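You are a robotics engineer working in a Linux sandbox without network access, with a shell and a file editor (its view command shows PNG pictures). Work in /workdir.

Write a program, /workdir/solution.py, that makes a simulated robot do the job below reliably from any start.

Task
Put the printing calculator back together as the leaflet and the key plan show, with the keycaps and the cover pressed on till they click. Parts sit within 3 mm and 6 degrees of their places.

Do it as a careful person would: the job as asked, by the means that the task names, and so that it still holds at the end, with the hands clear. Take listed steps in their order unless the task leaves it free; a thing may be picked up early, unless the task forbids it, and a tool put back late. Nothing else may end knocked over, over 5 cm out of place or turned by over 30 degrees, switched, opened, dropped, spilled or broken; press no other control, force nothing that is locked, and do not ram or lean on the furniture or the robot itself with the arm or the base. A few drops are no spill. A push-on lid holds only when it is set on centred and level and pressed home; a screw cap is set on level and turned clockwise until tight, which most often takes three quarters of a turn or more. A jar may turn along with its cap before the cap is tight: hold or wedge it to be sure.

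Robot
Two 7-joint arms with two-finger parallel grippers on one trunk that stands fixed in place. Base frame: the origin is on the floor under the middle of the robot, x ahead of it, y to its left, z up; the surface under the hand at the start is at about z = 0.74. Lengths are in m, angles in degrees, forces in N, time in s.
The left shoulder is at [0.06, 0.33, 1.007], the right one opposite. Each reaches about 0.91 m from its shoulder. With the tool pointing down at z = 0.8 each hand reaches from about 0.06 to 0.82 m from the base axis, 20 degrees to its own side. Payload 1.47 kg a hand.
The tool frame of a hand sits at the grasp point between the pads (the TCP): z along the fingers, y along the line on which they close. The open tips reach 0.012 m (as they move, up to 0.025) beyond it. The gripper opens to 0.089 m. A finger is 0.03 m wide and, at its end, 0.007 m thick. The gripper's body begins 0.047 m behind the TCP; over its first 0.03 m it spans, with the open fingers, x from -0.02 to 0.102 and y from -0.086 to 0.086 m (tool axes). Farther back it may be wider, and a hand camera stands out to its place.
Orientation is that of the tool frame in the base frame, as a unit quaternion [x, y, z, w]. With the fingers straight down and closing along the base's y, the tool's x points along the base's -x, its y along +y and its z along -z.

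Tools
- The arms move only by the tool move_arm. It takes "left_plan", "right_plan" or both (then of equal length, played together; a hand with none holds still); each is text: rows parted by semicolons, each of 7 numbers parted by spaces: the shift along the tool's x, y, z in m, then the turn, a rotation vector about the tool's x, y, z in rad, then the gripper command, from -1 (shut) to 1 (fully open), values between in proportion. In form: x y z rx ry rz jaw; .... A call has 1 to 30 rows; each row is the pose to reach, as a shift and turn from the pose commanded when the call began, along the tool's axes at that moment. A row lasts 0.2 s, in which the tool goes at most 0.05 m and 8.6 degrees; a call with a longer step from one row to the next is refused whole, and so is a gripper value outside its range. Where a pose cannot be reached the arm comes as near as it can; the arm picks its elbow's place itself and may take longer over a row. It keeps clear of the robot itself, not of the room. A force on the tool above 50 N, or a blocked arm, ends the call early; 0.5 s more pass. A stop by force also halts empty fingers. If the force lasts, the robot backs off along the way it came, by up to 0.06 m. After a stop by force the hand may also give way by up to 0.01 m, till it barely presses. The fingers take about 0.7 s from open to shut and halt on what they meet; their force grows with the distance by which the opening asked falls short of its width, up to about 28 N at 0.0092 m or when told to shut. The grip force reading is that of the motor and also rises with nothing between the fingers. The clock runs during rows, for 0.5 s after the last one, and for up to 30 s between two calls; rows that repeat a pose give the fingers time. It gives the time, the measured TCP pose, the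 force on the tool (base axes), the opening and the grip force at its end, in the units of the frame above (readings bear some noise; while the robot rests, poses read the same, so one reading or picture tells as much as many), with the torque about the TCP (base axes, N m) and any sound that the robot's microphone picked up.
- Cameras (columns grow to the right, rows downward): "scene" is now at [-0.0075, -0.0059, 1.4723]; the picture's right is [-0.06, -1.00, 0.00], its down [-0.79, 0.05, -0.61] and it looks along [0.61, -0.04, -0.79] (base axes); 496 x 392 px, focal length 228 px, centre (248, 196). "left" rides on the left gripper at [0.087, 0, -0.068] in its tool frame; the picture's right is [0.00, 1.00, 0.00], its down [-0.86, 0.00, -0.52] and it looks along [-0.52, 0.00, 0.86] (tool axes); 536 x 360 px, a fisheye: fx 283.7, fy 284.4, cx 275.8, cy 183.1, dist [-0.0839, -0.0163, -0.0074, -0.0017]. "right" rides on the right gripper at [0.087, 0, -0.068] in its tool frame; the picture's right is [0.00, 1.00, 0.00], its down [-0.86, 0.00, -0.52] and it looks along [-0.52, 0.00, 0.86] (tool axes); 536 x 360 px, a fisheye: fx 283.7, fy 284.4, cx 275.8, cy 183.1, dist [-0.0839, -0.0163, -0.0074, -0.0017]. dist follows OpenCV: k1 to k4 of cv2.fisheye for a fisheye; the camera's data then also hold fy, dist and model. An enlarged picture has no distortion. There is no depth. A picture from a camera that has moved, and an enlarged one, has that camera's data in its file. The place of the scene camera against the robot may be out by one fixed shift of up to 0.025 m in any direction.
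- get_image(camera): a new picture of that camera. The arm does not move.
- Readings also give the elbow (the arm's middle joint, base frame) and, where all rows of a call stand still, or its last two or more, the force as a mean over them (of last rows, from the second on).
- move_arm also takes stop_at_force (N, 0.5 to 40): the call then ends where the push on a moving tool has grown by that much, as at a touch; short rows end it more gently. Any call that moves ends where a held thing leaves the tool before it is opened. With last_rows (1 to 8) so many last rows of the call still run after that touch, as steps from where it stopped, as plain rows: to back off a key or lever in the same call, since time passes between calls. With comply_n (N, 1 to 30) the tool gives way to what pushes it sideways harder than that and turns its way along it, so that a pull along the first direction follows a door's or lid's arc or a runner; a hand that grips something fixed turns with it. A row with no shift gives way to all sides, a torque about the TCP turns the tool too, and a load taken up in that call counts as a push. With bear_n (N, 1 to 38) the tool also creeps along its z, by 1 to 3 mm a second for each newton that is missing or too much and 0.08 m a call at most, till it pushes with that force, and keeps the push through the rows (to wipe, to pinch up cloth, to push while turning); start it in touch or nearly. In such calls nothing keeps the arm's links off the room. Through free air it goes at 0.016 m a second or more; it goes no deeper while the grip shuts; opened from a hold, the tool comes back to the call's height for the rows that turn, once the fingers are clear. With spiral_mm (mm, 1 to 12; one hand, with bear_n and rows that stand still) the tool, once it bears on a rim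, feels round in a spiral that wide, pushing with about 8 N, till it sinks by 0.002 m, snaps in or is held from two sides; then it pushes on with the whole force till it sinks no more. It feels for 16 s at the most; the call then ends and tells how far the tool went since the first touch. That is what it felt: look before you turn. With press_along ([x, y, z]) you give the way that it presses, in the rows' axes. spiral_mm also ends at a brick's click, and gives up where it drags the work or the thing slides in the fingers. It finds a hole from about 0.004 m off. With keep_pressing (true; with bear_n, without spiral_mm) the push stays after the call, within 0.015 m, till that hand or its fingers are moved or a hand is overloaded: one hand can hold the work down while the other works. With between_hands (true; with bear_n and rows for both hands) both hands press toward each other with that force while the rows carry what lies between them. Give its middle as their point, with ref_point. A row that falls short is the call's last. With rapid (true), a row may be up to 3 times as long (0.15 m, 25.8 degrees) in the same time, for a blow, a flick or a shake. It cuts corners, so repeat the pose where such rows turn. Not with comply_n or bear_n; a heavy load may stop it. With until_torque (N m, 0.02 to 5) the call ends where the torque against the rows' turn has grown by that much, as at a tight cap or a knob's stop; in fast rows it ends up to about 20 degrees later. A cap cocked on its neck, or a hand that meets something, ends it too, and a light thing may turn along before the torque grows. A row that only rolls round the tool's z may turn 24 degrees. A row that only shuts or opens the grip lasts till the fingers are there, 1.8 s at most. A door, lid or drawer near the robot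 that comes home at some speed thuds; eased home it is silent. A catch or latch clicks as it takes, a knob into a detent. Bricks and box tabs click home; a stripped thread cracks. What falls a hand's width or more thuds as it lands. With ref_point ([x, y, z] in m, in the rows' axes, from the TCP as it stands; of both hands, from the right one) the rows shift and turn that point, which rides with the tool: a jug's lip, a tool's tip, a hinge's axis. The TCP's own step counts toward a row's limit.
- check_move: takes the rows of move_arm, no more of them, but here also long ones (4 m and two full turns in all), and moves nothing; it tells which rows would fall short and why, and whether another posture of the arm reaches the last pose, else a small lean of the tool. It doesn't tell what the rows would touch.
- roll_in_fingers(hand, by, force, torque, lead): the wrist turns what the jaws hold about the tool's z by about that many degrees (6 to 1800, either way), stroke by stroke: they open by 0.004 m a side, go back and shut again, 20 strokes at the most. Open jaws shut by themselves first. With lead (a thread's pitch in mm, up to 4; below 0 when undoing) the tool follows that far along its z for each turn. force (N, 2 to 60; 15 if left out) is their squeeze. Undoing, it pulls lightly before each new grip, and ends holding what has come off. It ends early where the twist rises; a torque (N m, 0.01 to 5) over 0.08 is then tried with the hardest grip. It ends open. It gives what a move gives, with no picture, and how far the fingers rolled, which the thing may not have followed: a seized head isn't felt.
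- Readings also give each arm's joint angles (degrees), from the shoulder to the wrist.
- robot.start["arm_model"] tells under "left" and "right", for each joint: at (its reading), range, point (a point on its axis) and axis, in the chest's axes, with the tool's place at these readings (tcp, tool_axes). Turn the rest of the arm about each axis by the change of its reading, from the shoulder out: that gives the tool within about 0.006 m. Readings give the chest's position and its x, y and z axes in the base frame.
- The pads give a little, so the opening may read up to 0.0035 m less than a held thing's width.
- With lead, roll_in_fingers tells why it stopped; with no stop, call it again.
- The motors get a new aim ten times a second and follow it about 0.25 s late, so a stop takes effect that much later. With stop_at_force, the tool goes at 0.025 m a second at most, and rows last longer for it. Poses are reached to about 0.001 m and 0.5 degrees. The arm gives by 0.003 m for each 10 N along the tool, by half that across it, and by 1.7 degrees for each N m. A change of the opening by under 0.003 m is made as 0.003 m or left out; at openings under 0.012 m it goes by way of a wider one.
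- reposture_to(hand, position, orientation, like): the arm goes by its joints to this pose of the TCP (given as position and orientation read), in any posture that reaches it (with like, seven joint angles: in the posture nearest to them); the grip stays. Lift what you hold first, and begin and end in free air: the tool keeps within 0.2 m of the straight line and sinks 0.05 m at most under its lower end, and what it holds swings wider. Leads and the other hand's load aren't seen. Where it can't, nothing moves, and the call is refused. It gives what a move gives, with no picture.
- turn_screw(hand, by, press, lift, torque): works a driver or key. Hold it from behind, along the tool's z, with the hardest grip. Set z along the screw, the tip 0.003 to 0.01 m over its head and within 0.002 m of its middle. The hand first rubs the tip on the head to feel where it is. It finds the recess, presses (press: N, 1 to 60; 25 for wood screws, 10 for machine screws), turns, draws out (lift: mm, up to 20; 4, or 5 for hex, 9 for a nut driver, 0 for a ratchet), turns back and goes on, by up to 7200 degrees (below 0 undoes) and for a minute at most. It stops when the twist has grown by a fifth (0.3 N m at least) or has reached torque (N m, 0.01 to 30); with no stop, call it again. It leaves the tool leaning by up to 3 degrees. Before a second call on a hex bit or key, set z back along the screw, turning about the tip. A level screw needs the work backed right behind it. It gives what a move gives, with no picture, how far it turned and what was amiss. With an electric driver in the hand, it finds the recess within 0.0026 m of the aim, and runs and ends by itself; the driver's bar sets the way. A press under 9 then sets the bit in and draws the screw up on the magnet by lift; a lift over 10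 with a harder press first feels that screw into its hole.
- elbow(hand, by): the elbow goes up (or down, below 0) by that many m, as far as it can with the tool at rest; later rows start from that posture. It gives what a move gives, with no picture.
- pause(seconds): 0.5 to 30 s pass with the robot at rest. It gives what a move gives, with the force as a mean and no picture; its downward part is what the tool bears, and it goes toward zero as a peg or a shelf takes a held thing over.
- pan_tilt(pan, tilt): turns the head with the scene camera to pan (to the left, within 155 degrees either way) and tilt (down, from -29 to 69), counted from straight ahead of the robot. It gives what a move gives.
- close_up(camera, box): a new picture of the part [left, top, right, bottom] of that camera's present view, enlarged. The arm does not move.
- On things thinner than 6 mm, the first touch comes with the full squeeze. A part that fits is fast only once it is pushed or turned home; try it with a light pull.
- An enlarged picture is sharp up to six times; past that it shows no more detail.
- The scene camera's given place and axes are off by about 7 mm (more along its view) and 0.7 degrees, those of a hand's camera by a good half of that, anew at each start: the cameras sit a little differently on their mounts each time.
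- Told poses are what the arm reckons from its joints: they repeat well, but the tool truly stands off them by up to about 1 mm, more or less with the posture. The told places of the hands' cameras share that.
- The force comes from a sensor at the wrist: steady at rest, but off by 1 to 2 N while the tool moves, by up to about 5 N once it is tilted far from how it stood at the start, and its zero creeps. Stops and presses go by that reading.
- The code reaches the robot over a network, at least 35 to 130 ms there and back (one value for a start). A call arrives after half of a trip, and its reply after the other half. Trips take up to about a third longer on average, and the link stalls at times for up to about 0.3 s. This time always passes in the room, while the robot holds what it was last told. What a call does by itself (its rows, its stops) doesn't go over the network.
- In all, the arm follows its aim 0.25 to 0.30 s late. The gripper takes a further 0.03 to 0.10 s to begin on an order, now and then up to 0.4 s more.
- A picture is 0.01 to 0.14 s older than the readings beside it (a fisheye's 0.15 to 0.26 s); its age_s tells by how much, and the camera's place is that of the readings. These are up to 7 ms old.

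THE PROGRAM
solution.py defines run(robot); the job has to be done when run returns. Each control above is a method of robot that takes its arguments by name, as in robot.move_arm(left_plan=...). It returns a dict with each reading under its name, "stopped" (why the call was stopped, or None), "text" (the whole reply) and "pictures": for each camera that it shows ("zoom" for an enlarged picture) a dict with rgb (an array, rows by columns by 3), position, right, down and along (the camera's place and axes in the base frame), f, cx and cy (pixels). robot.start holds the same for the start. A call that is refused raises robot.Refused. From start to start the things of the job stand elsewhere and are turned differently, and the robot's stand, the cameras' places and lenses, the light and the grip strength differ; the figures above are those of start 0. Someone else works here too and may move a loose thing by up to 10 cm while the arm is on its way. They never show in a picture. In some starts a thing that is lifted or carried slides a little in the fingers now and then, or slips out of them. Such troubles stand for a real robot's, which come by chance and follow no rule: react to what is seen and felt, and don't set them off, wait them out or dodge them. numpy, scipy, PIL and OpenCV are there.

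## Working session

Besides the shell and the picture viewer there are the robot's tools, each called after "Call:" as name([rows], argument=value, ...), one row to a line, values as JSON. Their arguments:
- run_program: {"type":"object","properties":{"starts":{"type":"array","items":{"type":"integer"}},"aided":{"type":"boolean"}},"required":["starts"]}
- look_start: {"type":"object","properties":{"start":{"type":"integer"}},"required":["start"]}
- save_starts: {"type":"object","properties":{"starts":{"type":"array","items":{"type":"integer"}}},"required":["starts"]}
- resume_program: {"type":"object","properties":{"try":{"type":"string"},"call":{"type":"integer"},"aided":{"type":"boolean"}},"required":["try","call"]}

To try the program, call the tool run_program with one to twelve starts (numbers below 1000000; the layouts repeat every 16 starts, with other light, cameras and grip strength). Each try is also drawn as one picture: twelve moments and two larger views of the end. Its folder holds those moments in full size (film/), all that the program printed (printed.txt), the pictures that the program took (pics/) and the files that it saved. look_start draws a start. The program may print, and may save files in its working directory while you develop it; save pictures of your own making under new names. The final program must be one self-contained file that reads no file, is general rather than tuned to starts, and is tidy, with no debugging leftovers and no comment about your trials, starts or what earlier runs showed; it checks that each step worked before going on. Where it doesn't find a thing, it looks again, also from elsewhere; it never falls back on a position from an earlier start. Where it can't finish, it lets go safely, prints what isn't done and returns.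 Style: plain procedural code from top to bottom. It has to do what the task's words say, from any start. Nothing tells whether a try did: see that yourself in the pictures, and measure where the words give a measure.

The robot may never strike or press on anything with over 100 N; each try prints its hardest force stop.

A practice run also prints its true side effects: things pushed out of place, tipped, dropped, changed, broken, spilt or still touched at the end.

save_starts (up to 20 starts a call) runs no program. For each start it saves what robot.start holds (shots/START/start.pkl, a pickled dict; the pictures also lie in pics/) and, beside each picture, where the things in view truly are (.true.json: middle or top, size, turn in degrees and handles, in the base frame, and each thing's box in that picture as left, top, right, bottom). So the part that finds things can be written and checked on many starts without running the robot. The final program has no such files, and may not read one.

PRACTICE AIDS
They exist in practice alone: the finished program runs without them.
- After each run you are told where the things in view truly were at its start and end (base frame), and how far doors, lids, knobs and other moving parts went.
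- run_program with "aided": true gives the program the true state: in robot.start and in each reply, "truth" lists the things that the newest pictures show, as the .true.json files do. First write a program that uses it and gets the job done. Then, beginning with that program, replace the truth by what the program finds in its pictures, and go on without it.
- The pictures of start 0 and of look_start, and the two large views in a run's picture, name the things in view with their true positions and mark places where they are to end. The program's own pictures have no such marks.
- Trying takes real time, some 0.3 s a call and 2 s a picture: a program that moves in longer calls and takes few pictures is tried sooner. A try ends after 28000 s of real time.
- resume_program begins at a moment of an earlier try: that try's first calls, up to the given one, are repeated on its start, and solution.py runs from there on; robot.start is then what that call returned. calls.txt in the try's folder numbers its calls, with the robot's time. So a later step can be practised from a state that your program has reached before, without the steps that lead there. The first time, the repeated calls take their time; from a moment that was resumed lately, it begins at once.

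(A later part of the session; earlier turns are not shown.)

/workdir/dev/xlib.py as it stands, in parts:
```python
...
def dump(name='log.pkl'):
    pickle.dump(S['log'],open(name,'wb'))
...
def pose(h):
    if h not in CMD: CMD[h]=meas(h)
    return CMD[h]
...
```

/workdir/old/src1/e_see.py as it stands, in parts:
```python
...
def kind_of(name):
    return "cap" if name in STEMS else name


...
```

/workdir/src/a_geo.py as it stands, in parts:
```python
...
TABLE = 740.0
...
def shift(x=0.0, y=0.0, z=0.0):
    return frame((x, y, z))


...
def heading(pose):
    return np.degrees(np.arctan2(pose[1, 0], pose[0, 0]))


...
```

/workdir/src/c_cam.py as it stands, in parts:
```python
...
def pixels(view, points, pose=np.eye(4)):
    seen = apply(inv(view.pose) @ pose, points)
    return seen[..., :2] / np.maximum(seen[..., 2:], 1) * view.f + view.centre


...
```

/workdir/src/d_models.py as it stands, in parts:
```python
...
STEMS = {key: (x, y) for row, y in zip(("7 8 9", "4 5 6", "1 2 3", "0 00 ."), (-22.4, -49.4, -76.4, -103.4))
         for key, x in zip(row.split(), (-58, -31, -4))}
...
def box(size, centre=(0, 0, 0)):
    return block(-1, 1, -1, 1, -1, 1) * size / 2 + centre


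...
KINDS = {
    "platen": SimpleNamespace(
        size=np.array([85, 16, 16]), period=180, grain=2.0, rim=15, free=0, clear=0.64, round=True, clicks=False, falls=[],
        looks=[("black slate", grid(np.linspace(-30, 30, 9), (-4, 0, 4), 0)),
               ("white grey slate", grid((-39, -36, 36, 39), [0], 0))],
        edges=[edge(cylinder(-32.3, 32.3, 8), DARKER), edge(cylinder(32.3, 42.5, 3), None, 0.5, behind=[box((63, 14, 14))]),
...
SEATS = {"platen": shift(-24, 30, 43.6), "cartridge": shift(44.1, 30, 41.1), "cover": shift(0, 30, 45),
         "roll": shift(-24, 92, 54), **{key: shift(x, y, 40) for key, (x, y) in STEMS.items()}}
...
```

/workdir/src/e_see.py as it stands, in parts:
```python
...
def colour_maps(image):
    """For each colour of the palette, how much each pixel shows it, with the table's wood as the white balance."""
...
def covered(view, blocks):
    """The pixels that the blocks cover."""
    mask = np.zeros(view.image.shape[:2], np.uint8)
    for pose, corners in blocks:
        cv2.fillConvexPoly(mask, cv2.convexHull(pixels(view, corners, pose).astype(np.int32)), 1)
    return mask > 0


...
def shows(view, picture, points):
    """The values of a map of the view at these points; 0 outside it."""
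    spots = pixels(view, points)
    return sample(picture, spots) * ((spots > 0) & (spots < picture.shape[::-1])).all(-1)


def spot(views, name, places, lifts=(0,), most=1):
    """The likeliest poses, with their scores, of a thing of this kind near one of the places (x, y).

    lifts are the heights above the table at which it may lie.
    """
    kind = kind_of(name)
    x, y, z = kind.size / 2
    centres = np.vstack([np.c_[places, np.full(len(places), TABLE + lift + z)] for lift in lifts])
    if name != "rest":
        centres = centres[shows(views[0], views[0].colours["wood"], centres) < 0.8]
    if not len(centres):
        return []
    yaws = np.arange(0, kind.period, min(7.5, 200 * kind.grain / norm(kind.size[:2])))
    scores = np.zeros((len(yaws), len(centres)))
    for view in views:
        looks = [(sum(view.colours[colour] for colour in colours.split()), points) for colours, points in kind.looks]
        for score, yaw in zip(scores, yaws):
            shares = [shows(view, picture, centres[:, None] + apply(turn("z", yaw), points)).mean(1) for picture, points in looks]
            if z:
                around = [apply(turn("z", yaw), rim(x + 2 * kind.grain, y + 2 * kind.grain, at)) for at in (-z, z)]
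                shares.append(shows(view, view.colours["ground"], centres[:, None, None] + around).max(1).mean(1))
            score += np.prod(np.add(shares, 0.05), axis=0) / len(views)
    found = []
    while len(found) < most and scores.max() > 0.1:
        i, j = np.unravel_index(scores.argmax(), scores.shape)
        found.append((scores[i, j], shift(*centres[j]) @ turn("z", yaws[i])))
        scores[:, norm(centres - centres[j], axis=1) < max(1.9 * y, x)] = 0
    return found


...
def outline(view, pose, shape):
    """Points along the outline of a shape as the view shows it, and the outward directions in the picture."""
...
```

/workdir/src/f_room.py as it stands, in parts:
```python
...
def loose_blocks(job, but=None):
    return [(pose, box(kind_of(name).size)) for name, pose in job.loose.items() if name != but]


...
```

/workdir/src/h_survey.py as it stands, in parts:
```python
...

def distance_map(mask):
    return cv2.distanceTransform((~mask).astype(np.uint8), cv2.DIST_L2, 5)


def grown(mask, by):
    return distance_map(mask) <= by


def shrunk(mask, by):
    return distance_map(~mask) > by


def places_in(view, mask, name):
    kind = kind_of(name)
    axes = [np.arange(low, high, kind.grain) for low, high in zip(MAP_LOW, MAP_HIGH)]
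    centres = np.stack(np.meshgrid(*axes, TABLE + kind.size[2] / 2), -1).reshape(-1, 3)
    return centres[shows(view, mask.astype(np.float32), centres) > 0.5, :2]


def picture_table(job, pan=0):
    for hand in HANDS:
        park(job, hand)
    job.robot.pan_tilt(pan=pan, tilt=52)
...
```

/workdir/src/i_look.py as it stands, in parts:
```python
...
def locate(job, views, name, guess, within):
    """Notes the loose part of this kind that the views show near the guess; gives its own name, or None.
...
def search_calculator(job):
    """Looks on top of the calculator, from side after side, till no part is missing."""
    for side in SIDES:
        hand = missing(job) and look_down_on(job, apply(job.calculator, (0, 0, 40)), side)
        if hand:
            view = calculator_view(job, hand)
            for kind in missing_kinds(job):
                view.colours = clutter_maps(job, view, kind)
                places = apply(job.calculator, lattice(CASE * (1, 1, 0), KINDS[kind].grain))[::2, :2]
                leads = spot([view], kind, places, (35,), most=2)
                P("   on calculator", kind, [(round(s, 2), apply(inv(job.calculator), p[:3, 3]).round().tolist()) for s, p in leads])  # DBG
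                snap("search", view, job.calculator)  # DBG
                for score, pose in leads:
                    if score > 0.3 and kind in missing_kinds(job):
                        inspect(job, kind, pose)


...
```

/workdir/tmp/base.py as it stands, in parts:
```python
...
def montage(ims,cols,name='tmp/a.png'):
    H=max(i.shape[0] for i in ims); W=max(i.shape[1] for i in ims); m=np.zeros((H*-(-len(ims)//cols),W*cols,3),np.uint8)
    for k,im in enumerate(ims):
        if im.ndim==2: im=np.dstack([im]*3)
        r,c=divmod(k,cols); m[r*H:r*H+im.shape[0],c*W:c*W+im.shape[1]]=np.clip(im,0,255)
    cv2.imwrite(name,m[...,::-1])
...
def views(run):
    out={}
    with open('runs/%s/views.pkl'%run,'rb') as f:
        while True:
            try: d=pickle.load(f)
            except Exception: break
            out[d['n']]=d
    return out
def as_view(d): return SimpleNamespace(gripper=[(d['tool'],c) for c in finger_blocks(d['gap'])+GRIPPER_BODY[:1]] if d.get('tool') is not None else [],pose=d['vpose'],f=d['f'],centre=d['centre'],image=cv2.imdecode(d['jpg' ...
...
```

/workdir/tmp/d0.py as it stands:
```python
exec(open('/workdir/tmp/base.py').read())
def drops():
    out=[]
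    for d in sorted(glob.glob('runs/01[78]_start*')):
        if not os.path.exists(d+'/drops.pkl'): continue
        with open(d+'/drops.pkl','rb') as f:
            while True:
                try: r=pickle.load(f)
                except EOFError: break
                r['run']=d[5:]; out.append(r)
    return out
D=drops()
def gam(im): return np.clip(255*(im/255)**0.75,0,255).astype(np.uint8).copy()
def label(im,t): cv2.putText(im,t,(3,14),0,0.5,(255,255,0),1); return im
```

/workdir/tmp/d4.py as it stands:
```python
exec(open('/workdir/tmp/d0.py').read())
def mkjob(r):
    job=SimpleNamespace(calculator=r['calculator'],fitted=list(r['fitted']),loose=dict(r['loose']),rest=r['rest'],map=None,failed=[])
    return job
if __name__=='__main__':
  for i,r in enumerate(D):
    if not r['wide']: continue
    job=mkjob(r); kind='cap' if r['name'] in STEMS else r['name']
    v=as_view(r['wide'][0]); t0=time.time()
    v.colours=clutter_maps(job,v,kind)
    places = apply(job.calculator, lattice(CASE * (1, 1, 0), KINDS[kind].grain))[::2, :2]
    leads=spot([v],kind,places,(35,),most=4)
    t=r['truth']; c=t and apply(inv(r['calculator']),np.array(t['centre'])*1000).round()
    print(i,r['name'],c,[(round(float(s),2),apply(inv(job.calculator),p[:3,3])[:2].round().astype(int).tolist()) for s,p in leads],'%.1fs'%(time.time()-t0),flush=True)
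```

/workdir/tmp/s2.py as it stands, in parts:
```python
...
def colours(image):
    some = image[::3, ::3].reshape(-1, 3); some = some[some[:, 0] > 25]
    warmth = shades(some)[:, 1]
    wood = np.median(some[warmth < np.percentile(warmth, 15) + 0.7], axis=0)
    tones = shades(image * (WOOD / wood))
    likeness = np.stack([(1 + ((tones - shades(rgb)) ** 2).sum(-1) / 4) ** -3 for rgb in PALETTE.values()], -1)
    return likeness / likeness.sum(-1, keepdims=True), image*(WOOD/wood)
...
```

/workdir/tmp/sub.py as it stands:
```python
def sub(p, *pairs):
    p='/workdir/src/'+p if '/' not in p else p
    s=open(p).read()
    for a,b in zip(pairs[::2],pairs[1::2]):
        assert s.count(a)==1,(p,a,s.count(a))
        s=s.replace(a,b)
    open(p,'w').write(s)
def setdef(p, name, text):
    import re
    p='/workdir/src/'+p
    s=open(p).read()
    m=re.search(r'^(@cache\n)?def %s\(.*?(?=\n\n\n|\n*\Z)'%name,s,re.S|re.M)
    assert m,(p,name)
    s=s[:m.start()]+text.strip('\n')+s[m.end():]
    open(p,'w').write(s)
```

View /workdir/tmp/a.png

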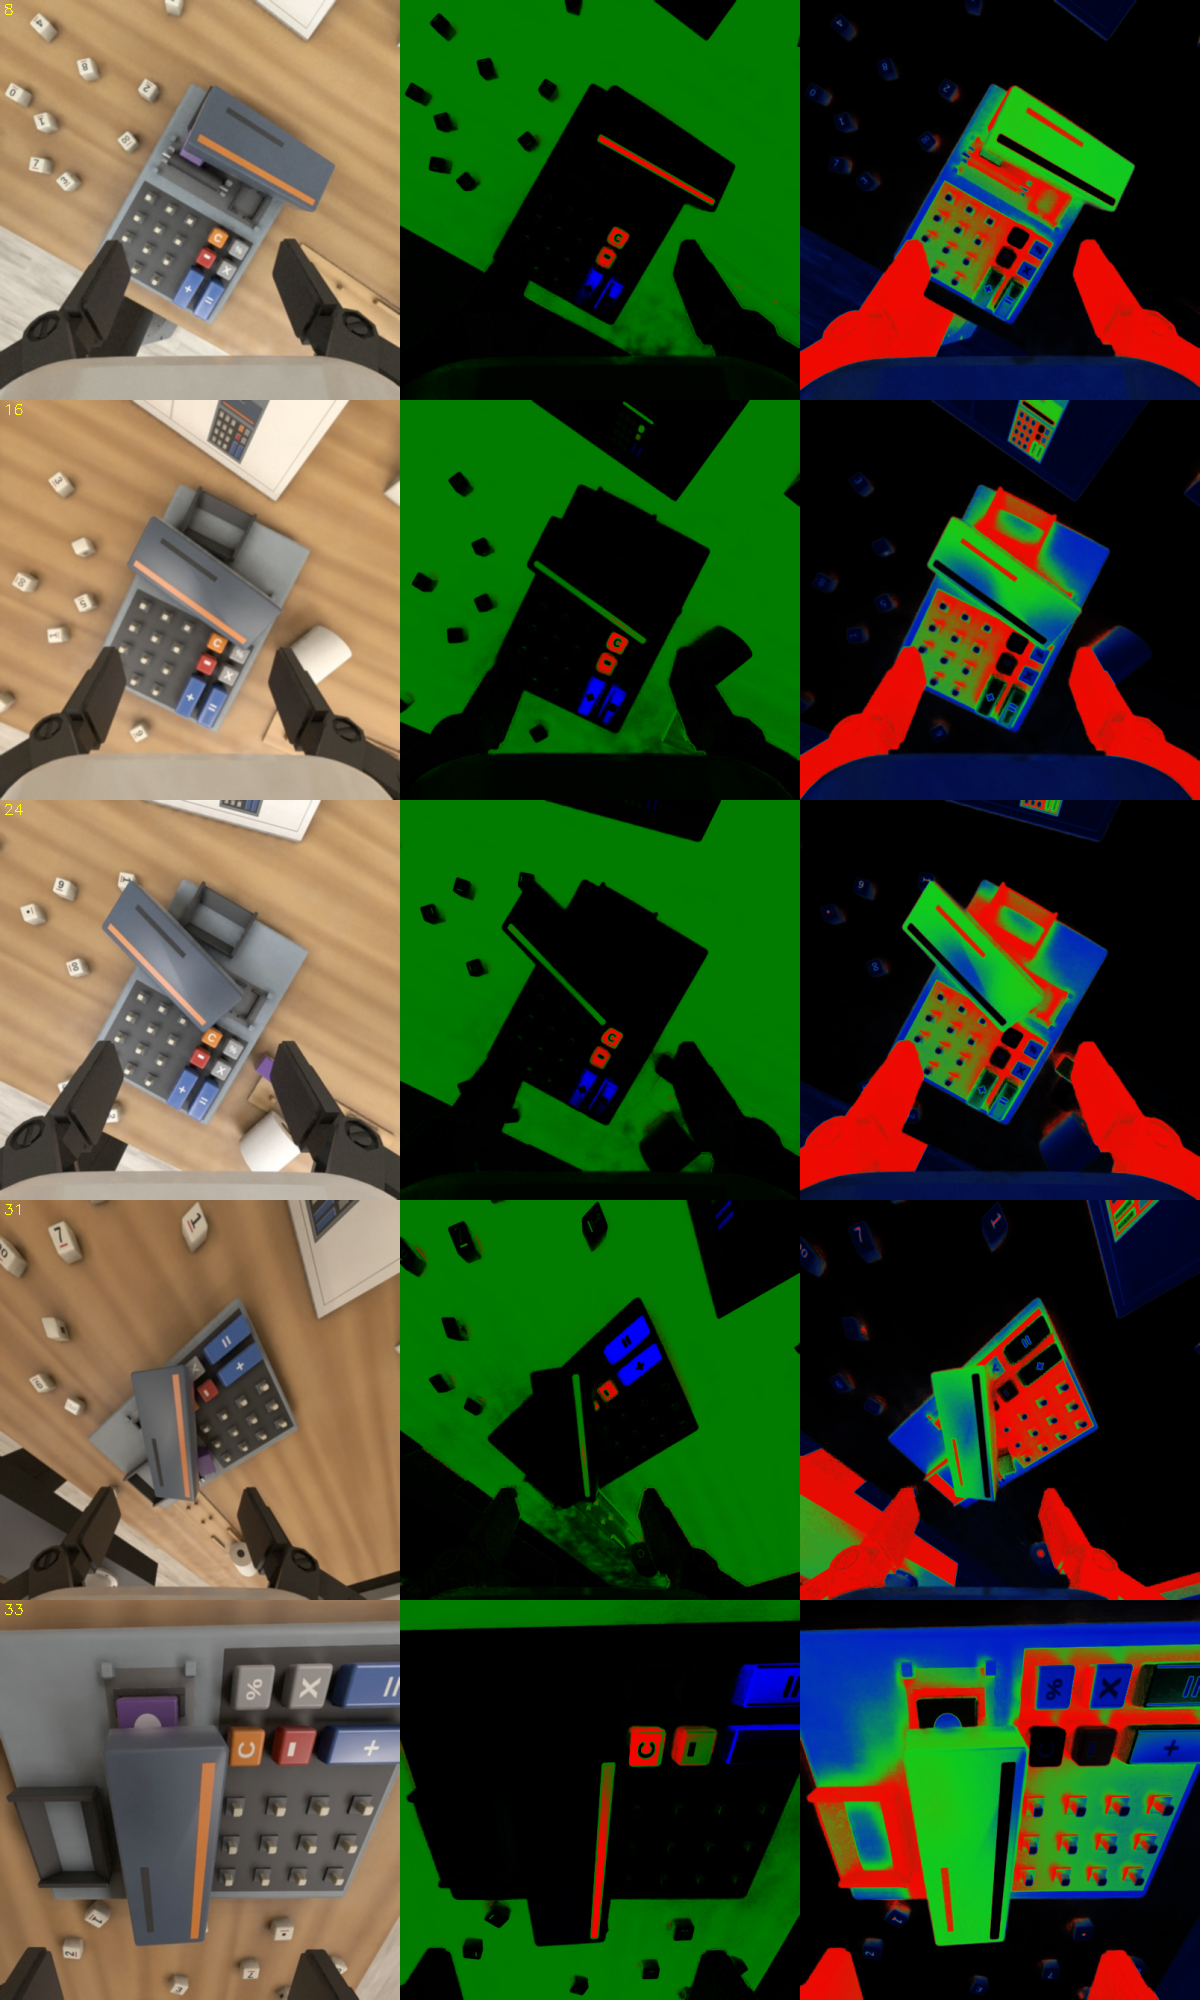

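```bash
cd /workdir && cat > tmp/e1.py <<'E'
exec(open('/workdir/tmp/sub.py').read())
sub('h_survey.py','''def distance_map(mask):
    return cv2.distanceTransform((~mask).astype(np.uint8), cv2.DIST_L2, 5)


def grown(mask, by):
    return distance_map(mask) <= by


def shrunk(mask, by):
    return distance_map(~mask) > by


''','')
setdef('e_see.py','clutter_maps','''
def distance_map(mask):
    return cv2.distanceTransform((~mask).astype(np.uint8), cv2.DIST_L2, 5)


def grown(mask, by):
    return distance_map(mask) <= by


def shrunk(mask, by):
    return distance_map(~mask) > by


def clutter_maps(job, view, name):
    """Colour maps for a part that may lie on anything: all but its main colour is ground, and what is known is blanked."""
    maps, scale = colour_maps(view.image), view.f / (view.pose[2, 3] - TABLE)
    main, *lesser = kind_of(name).looks[0][0].split()
    seated = [(job.calculator @ SEATS[other], box(kind_of(other).size)) for other in job.fitted if other != "cover"]
    known = covered(view, seated + loose_blocks(job) + view.gripper) | grown(shrunk(maps["wood"] > 0.5, 8 * scale), 9 * scale)
    maps = {colour: picture * ~known * (colour not in lesser) for colour, picture in maps.items()}
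    return {**maps, "ground": 1 - maps[main]}
''')
sub('e_see.py','''    if name != "rest":
        centres = centres[shows(views[0], views[0].colours["wood"], centres) < 0.8]''','''    if name != "rest":
        centres = centres[shows(views[0], views[0].colours["wood"], centres) < 0.8]''')
E
python tmp/e1.py; timeout 500 python tmp/d4.py | grep -v ' [0-9] ' ; timeout 500 python tmp/d4.py | cut -c1-130
```

```text
4 roll [100. 173.  24.] [(0.42, [83, 117]), (0.27, [-28, -62]), (0.25, [51, -42]), (0.19, [-48, -20])] 0.7s
7 cartridge [-38.  54.  48.] [(0.92, [-36, 53]), (0.4, [-7, 60]), (0.27, [-16, 32]), (0.21, [-57, 72])] 1.6s
8 cover None [(0.84, [22, 78]), (0.22, [-55, 72]), (0.17, [2, 0]), (0.11, [11, -74])] 1.7s
15 cartridge [42. 30. 48.] [(1.02, [40, 30]), (0.29, [12, 26]), (0.25, [22, 53]), (0.25, [30, 4])] 1.8s
16 cover [-8. 27. 53.] [(0.5, [-4, 21]), (0.16, [2, -56]), (0.15, [70, 12]), (0.13, [-79, 33])] 1.8s
23 cartridge [117. -26.  18.] [(0.33, [84, -17]), (0.15, [34, -70])] 1.9s
24 cover None [(0.59, [-43, 27]), (0.25, [40, 4]), (0.12, [-16, -59])] 1.9s
30 cartridge [-32.   2.  42.] [(0.93, [-31, 2]), (0.16, [-54, 20]), (0.16, [33, -73]), (0.15, [-10, -18])] 1.8s
31 cover [16. 17. 62.] [(0.43, [22, 18]), (0.22, [-40, 63]), (0.15, [52, -53])] 1.9s
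33 cover [-33.  23.  56.] [(0.46, [-25, 21]), (0.14, [49, 0]), (0.13, [-40, -53])] 2.1s
0 8 [ 11. -36.  39.] [(0.92, [12, -37]), (0.31, [67, -49]), (0.27, [67, -22]), (0.27, [-9, -104])] 1.1s
1 9 [ 12. -49.  37.] [(0.93, [12, -49]), (0.68, [9, -11]), (0.32, [67, -49]), (0.31, [27, -40])] 1.0s
2 4 [-143.   -5.    7.] [(0.92, [12, -47]), (0.67, [9, -11]), (0.31, [67, -49]), (0.28, [27, -38])] 1.0s
3 5 [-20. -61.  41.] [(0.91, [12, -49]), (0.79, [-18, -62]), (0.66, [9, -11]), (0.31, [27, -40])] 1.0s
4 roll [100. 173.  24.] [(0.42, [83, 117]), (0.27, [-28, -62]), (0.25, [51, -42]), (0.19, [-48, -20])] 0.8s
5 7 [-135.   -9.    9.] [(0.33, [-24, -104]), (0.32, [67, -49]), (0.27, [66, -20]), (0.26, [84, 117])] 1.0s
6 8 [-12.  54.  68.] [(0.84, [-22, 50]), (0.54, [-61, -91]), (0.39, [-61, -67]), (0.37, [60, -20])] 1.0s
7 cartridge [-38.  54.  48.] [(0.92, [-36, 53]), (0.4, [-7, 60]), (0.27, [-16, 32]), (0.21, [-57, 72])] 2.0s
8 cover None [(0.84, [22, 78]), (0.22, [-55, 72]), (0.17, [2, 0]), (0.11, [11, -74])] 2.0s
9 7 None [(0.3, [66, -50]), (0.29, [69, -103]), (0.29, [60, -22]), (0.26, [-12, -103])] 0.9s
10 8 [11.  2. 37.] [(0.88, [11, 2]), (0.32, [60, -49]), (0.31, [60, -22]), (0.27, [3, -103])] 0.9s
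11 6 [-184.    9.    9.] [(0.78, [58, -100]), (0.74, [31, -85]), (0.7, [57, -82]), (0.67, [58, -47])] 1.0s
12 1 [ 11. -58.  39.] [(0.83, [10, -58]), (0.83, [58, -80]), (0.81, [58, -98]), (0.77, [31, -85])] 1.0s
13 2 None [(0.84, [12, -58]), (0.4, [60, -49]), (0.36, [60, -22]), (0.32, [-84, 81])] 0.9s
14 3 None [(0.83, [12, -58]), (0.83, [-45, -80]), (0.41, [60, -49]), (0.36, [60, -22])] 0.9s
15 cartridge [42. 30. 48.] [(1.02, [40, 30]), (0.29, [12, 26]), (0.25, [22, 53]), (0.25, [30, 4])] 1.8s
16 cover [-8. 27. 53.] [(0.5, [-4, 21]), (0.16, [2, -56]), (0.15, [70, 12]), (0.13, [-79, 33])] 2.0s
17 7 [-41. -66.  41.] [(0.85, [-43, -65]), (0.34, [69, -49]), (0.32, [69, -104]), (0.29, [-10, -104])] 0.9s
18 8 None [(0.86, [-43, -65]), (0.35, [67, -49]), (0.32, [69, -104]), (0.31, [-24, -104])] 0.9s
19 8 [-177.  -28.    9.] [(0.81, [-46, -71]), (0.33, [-10, -104]), (0.32, [67, -47]), (0.27, [69, -22])] 0.9s
20 9 [-45. -71.  41.] [(0.83, [-46, -71]), (0.68, [-75, 113]), (0.67, [79, -122]), (0.66, [58, -116])] 0.8s
21 4 [-150.  -29.    7.] [(0.79, [-46, -71]), (0.67, [-73, 113]), (0.32, [-10, -104]), (0.31, [67, -47])] 0.9s
22 5 None [(0.8, [-46, -71]), (0.67, [-75, 113]), (0.3, [67, -49]), (0.28, [-12, -104])] 1.0s
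23 cartridge [117. -26.  18.] [(0.33, [84, -17]), (0.15, [34, -70])] 1.8s
24 cover None [(0.59, [-43, 27]), (0.25, [40, 4]), (0.12, [-16, -59])] 1.9s
25 7 [-48. -10.  41.] [(0.61, [-46, -10]), (0.41, [-66, -103]), (0.41, [-28, -110]), (0.39, [60, -49])] 0.9s
26 8 [-171.  -47.    7.] [(0.58, [-43, -11]), (0.3, [60, -49]), (0.29, [60, -22]), (0.29, [-22, -103])] 0.9s
27 7 None [(0.32, [2, -104]), (0.31, [-24, -104]), (0.3, [67, -49]), (0.25, [37, -19])] 0.9s
28 8 None [(0.73, [-18, -37]), (0.31, [67, -49]), (0.29, [-24, -102]), (0.28, [3, -102])] 0.9s
29 4 None [(0.79, [-22, -87]), (0.76, [-18, -37]), (0.32, [67, -47]), (0.31, [3, -104])] 0.9s
30 cartridge [-32.   2.  42.] [(0.93, [-31, 2]), (0.16, [-54, 20]), (0.16, [33, -73]), (0.15, [-10, -18])] 1.7s
31 cover [16. 17. 62.] [(0.43, [22, 18]), (0.22, [-40, 63]), (0.15, [52, -53])] 1.8s
32 7 [230. -68.   6.] [(0.38, [-70, 102]), (0.38, [-83, 87]), (0.25, [-51, -104]), (0.25, [-78, 71])] 0.9s
33 cover [-33.  23.  56.] [(0.46, [-25, 21]), (0.14, [49, 0]), (0.13, [-40, -53])] 1.9s
34 7 [-134.  -46.   10.] [(0.32, [67, -47]), (0.3, [-24, -103]), (0.26, [69, -103]), (0.26, [69, -22])] 0.9s
35 8 [ 39. -86.  55.] [(0.89, [42, -94]), (0.31, [-24, -104]), (0.3, [67, -47]), (0.25, [69, -103])] 0.8s
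36 7 [-29. -22.  42.] [(0.85, [-31, -22]), (0.66, [-73, 119]), (0.42, [-84, 104]), (0.26, [66, -46])] 0.9s
37 8 [-192.  -79.   13.] [(0.85, [-31, -22]), (0.65, [-73, 120]), (0.43, [-84, 105]), (0.27, [67, -49])] 0.9s
38 9 [ 52. -48.  53.] [(0.93, [54, -50]), (0.85, [-31, -22]), (0.64, [-73, 119]), (0.42, [-85, 105])] 0.9s
39 4 [-97. -84.   9.] [(0.94, [54, -50]), (0.85, [-31, -22]), (0.65, [-73, 120]), (0.52, [-81, -73])] 0.9s
40 4 [-132.   38.    7.] [(0.35, [69, -49]), (0.31, [69, -22]), (0.26, [67, 102]), (0.25, [69, 71])] 0.9s
41 5 [-77. -71.  39.] [(0.81, [-74, -70]), (0.35, [69, -49]), (0.32, [69, -22]), (0.28, [69, 101])] 0.9s
42 6 [-18. -91.  39.] [(0.81, [-74, -70]), (0.73, [-16, -89]), (0.36, [69, -49]), (0.31, [69, -22])] 0.8s
43 1 [  28. -161.    9.] [(0.78, [-74, -70]), (0.71, [-16, -89]), (0.35, [67, -49]), (0.31, [69, -22])] 0.8s
```

```bash
cd /workdir && sed -i 's/if score > 0.3 and kind in missing_kinds/if score > 0.4 and kind in missing_kinds/' src/i_look.py && cat > tmp/d6.py <<'E'
exec(open('/workdir/tmp/d4.py').read().split("if __name__")[0])
def P(*a): LOG.append(' '.join(str(x) for x in a))
ims=[]; RES={}
sel=list(map(int,sys.argv[1].split(','))) if sys.argv[1][0].isdigit() else [i for i in range(len(D)) if i%2==(sys.argv[1]=='odd')]
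for i in sel:
    r=D[i]
    if not r['zoom']: continue
    LOG=[]
    job=mkjob(r); kind='cap' if r['name'] in STEMS else r['name']; t=r['truth']; at=np.array(t['centre'])*1000
    if i in (26,32): continue
    vs=[as_view(z) for z in r['zoom']]
    guess=shift(at[0]+4,at[1]-5,TABLE+KINDS[kind].size[2]/2+35*(at[2]>770))
    t0=time.time()
    for v in vs: v.gripper=v.gripper
    name=locate(job,vs,kind,guess,20)
    if name:
        p=job.loose[name]; RES[i]=(name,p)
        print(i,r['name'],'->',name,'err',(p[:3,3]-at).round(1),'tilt %.0f/%d'%(np.degrees(np.arccos(p[2,2])),t['tilt']),'yaw %.0f/%d'%(heading(p),t['yaw']),LOG[0].split('[')[0][13:],LOG[1][3:] if len(LOG)>1 else '','%.0fs'%(time.time()-t0),flush=True)
    else: print(i,r['name'],'NONE',t['tilt'],LOG,flush=True)
pickle.dump(RES,open('tmp/res_%s.pkl'%sys.argv[1][:4],'wb'))
E
(timeout 560 python tmp/d6.py odd > tmp/o1.txt 2>&1 &) ; timeout 560 python tmp/d6.py even > tmp/o2.txt 2>&1; sleep 20; cat tmp/o1.txt tmp/o2.txt | sort -n
```

```text
0 8 -> 8 err [-0.3 -0.8  0.2] tilt 172/172 yaw 172/173 p 4 score 0.93 share 0.79  read socket 0.97 facing [-0.99 -0.73 -0.83 -0.9 ] 4s
1 9 -> 8 err [ 0.1 -0.9  0.6] tilt 178/180 yaw 174/175 p 4 score 0.97 share 0.88  read socket 0.99 facing [-1.   -0.83 -0.8  -0.85] 4s
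2 4 -> 4 err [ 0.3 -0.2  0.2] tilt 2/0 yaw -82/-82 p 4 score 0.85 share 0.82  read 4 0.99 facing [1.   0.82 0.81 0.83] 4s
3 5 -> 8 err [ 0.2 -0.6 -0.4] tilt 87/94 yaw -21/0 p 4 score 0.82 share 0.77  read 5 0.74 facing [-0.02 -0.62  0.35  0.12] 4s
4 roll -> roll err [-0.1  1.   0.7] tilt 0/168 yaw -7/-7 ll 4 score 0.92 share 0.88   3s
5 7 -> 7 err [-0.2  0.3  0.1] tilt 90/90 yaw -77/136 p 4 score 0.77 share 0.97  read 7 0.95 facing [-0.05  0.39  0.19 -0.51] 4s
6 8 -> 8 err [-0.4  0.5  0.1] tilt 91/90 yaw 59/31 p 4 score 0.68 share 0.82  read 8 0.97 facing [ 0.03 -0.52  0.02  0.43] 4s
7 cartridge NONE 150 ['   located cartridge 4 score 0.72 share 0.38 [659.42  27.61 779.9   77.29  68.52  71.33] off [-1.58  6.61 -6.2 ] up [ 0.11  0.99 -0.07]']
10 8 -> 8 err [0.1 0.9 0.5] tilt 2/0 yaw -122/-122 p 4 score 0.83 share 0.84  read 8 0.99 facing [1.   0.82 0.78 0.87] 4s
11 6 -> 6 err [-0.3  0.  -0.2] tilt 89/90 yaw -104/-123 p 4 score 0.67 share 0.86  read 6 0.96 facing [ 0.02 -0.31  0.6  -0.17] 4s
12 1 -> 1 err [ 0.3 -0.5  0.1] tilt 89/90 yaw 55/120 p 4 score 0.89 share 0.96  read 1 0.86 facing [-0.02  0.59 -0.21 -0.3 ] 4s
15 cartridge NONE 155 ['   located cartridge 4 score 0.82 share 0.39 [ 614.93 -145.3   786.43   77.81  -66.7    59.92] off [-3.07  4.7   0.33] up [ 0.98  0.15 -0.1 ]']
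16 cover -> cover err [-0.2  0.6  0.7] tilt 19/19 yaw -102/-102 ver 4 score 0.47 share 0.91   6s
17 7 -> 7 err [ 0.2  1.4 -0.2] tilt 77/104 yaw -31/150 p 4 score 0.89 share 0.93  read 1 0.45 facing [-0.2  -0.25 -0.69  0.23] 4s
19 8 -> 8 err [-0.1  0.4 -0. ] tilt 89/90 yaw -62/-92 p 4 score 0.73 share 0.86  read 00 0.85 facing [ 0.1  -0.07 -0.48  0.53] 4s
20 9 -> 8 err [-0.1  1.3 -0. ] tilt 76/76 yaw -76/-79 p 4 score 0.86 share 1.00  read 8 0.89 facing [ 0.25 -0.06  0.78 -0.  ] 4s
21 4 -> 8 err [0.3 0.9 0.7] tilt 178/180 yaw -156/24 p 4 score 0.89 share 0.84  read socket 0.98 facing [-0.99 -0.79 -0.8  -0.81] 4s
23 cartridge -> cartridge err [ 1.  -0.5  0.2] tilt 88/89 yaw -100/80 rtridge 4 score 0.66 share 0.80   8s
25 7 NONE 106 ['   located cap 4 score 0.63 share 0.57 [550.23 -28.35 779.8  178.35   6.37  -5.28] off [-2.77  4.65 -2.7 ] up [-0.06  0.02 -1.  ]', '   read . 0.26 facing [1.   0.8  0.78 0.89]']
30 cartridge -> cartridge err [ 0.2 -0.3  0.5] tilt 88/90 yaw 179/131 rtridge 4 score 0.81 share 0.78   8s
31 cover -> cover err [0.2 0.5 0.6] tilt 17/17 yaw 57/57 ver 4 score 0.47 share 0.96   6s
33 cover -> cover err [-2.  -1.1 -0.2] tilt 11/10 yaw -91/-91 ver 4 score 0.38 share 0.94   7s
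34 7 -> 7 err [ 0.1 -0.2 -0. ] tilt 91/90 yaw 101/-107 p 4 score 0.74 share 0.83  read 7 0.95 facing [-0.02  0.56 -0.46 -0.13] 4s
35 8 -> 8 err [-1.6 -0.9 -0.3] tilt 87/90 yaw -95/124 p 4 score 0.84 share 0.75  read 8 0.95 facing [ 0.04 -0.09  0.62 -0.3 ] 5s
36 7 -> 7 err [ 0.2 -1.2 -0.2] tilt 2/0 yaw 69/69 p 4 score 0.89 share 0.76  read 7 0.99 facing [1.   0.82 0.76 0.85] 4s
37 8 -> 8 err [ 0.3 -0.9 -0.2] tilt 87/90 yaw -104/-125 p 4 score 0.73 share 0.64  read 8 0.94 facing [ 0.08 -0.37  0.62 -0.06] 5s
38 9 -> 7 err [ 0.3 -1.1  0.5] tilt 177/180 yaw 4/94 p 4 score 0.94 share 0.78  read socket 0.99 facing [-1.   -0.82 -0.76 -0.86] 4s
39 4 -> 4 err [ 0.8 -0.9  0.6] tilt 90/90 yaw 11/11 p 4 score 0.68 share 0.79  read 4 0.98 facing [ 0.02 -0.45  0.57 -0.03] 5s
40 4 -> 4 err [-1.  -0.5  0.4] tilt 179/180 yaw -167/-77 p 4 score 0.95 share 0.95  read socket 0.98 facing [-1.   -0.8  -0.8  -0.94] 5s
42 6 -> 4 err [-1.  0. -0.] tilt 89/90 yaw 42/-138 p 4 score 0.86 share 0.86  read 6 0.80 facing [ 0.06 -0.51 -0.05  0.48] 5s
```

```bash
cd /workdir && cat tmp/o1.txt | tail -2; cat > tmp/d7.py <<'E'
exec(open('/workdir/tmp/d4.py').read().split("if __name__")[0])
ims=[]
def snap(tag,view,pose,extra=None):
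    im=gam(view.image)
    for s in kind_of(tag.split()[1]).edges:
        p,_=outline(view,pose,s)
        for a in pixels(view,p,pose)[::2]: cv2.circle(im,tuple((a*16-8).astype(int)),12,(0,255,0),-1,16,4)
    c=pixels(view,pose[:3,3]); ims.append(cv2.resize(cv2.getRectSubPix(im,(220,220),(float(c[0]),float(c[1]))),(380,380)))
for i in map(int,sys.argv[1].split(',')):
    r=D[i]
    job=mkjob(r); kind='cap' if r['name'] in STEMS else r['name']; t=r['truth']; at=np.array(t['centre'])*1000
    vs=[as_view(z) for z in r['zoom']]
    guess=shift(at[0]+4,at[1]-5,TABLE+KINDS[kind].size[2]/2+35*(at[2]>770))
    t0=time.time(); name=locate(job,vs,kind,guess,20); print(t,time.time()-t0)
montage(ims,4)
E
timeout 200 python tmp/d7.py 7,15,25
```

```text
41 5 -> 4 err [-0.9 -0.6 -0.1] tilt 89/90 yaw 38/-100 p 4 score 0.83 share 0.82  read 5 0.78 facing [-0.07  0.21  0.39 -0.53] 5s
43 1 -> 4 err [-0.3  0.2 -0.1] tilt 89/90 yaw -35/146 p 4 score 0.68 share 0.89  read 1 0.85 facing [ 0.02  0.39 -0.59  0.18] 5s
   located cartridge 4 score 0.72 share 0.38 [659.42  27.61 779.9   77.29  68.52  71.33] off [-1.58  6.61 -6.2 ] up [ 0.11  0.99 -0.07]
{'name': 'ink cartridge', 'centre': [0.657, 0.026, 0.788], 'size': [0.026, 0.03, 0.022], 'yaw': -90.0, 'tilt': 150, 'foot_top_z': [0.771, 0.805]} 7.773262977600098
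   located cartridge 4 score 0.82 share 0.39 [ 614.93 -145.3   786.43   77.81  -66.7    59.92] off [-3.07  4.7   0.33] up [ 0.98  0.15 -0.1 ]
{'name': 'ink cartridge', 'centre': [0.614, -0.145, 0.788], 'size': [0.026, 0.03, 0.022], 'yaw': -103.0, 'tilt': 155, 'foot_top_z': [0.77, 0.805]} 7.963308095932007
   located cap 4 score 0.63 share 0.57 [550.23 -28.35 779.8  178.35   6.37  -5.28] off [-2.77  4.65 -2.7 ] up [-0.06  0.02 -1.  ]
   read . 0.26 facing [1.   0.8  0.78 0.89]
{'name': 'number keycap', 'centre': [0.549, -0.028, 0.781], 'size': [0.018, 0.018, 0.015], 'yaw': -179.0, 'tilt': 106, 'foot_top_z': [0.77, 0.792]} 4.0009472370147705
```

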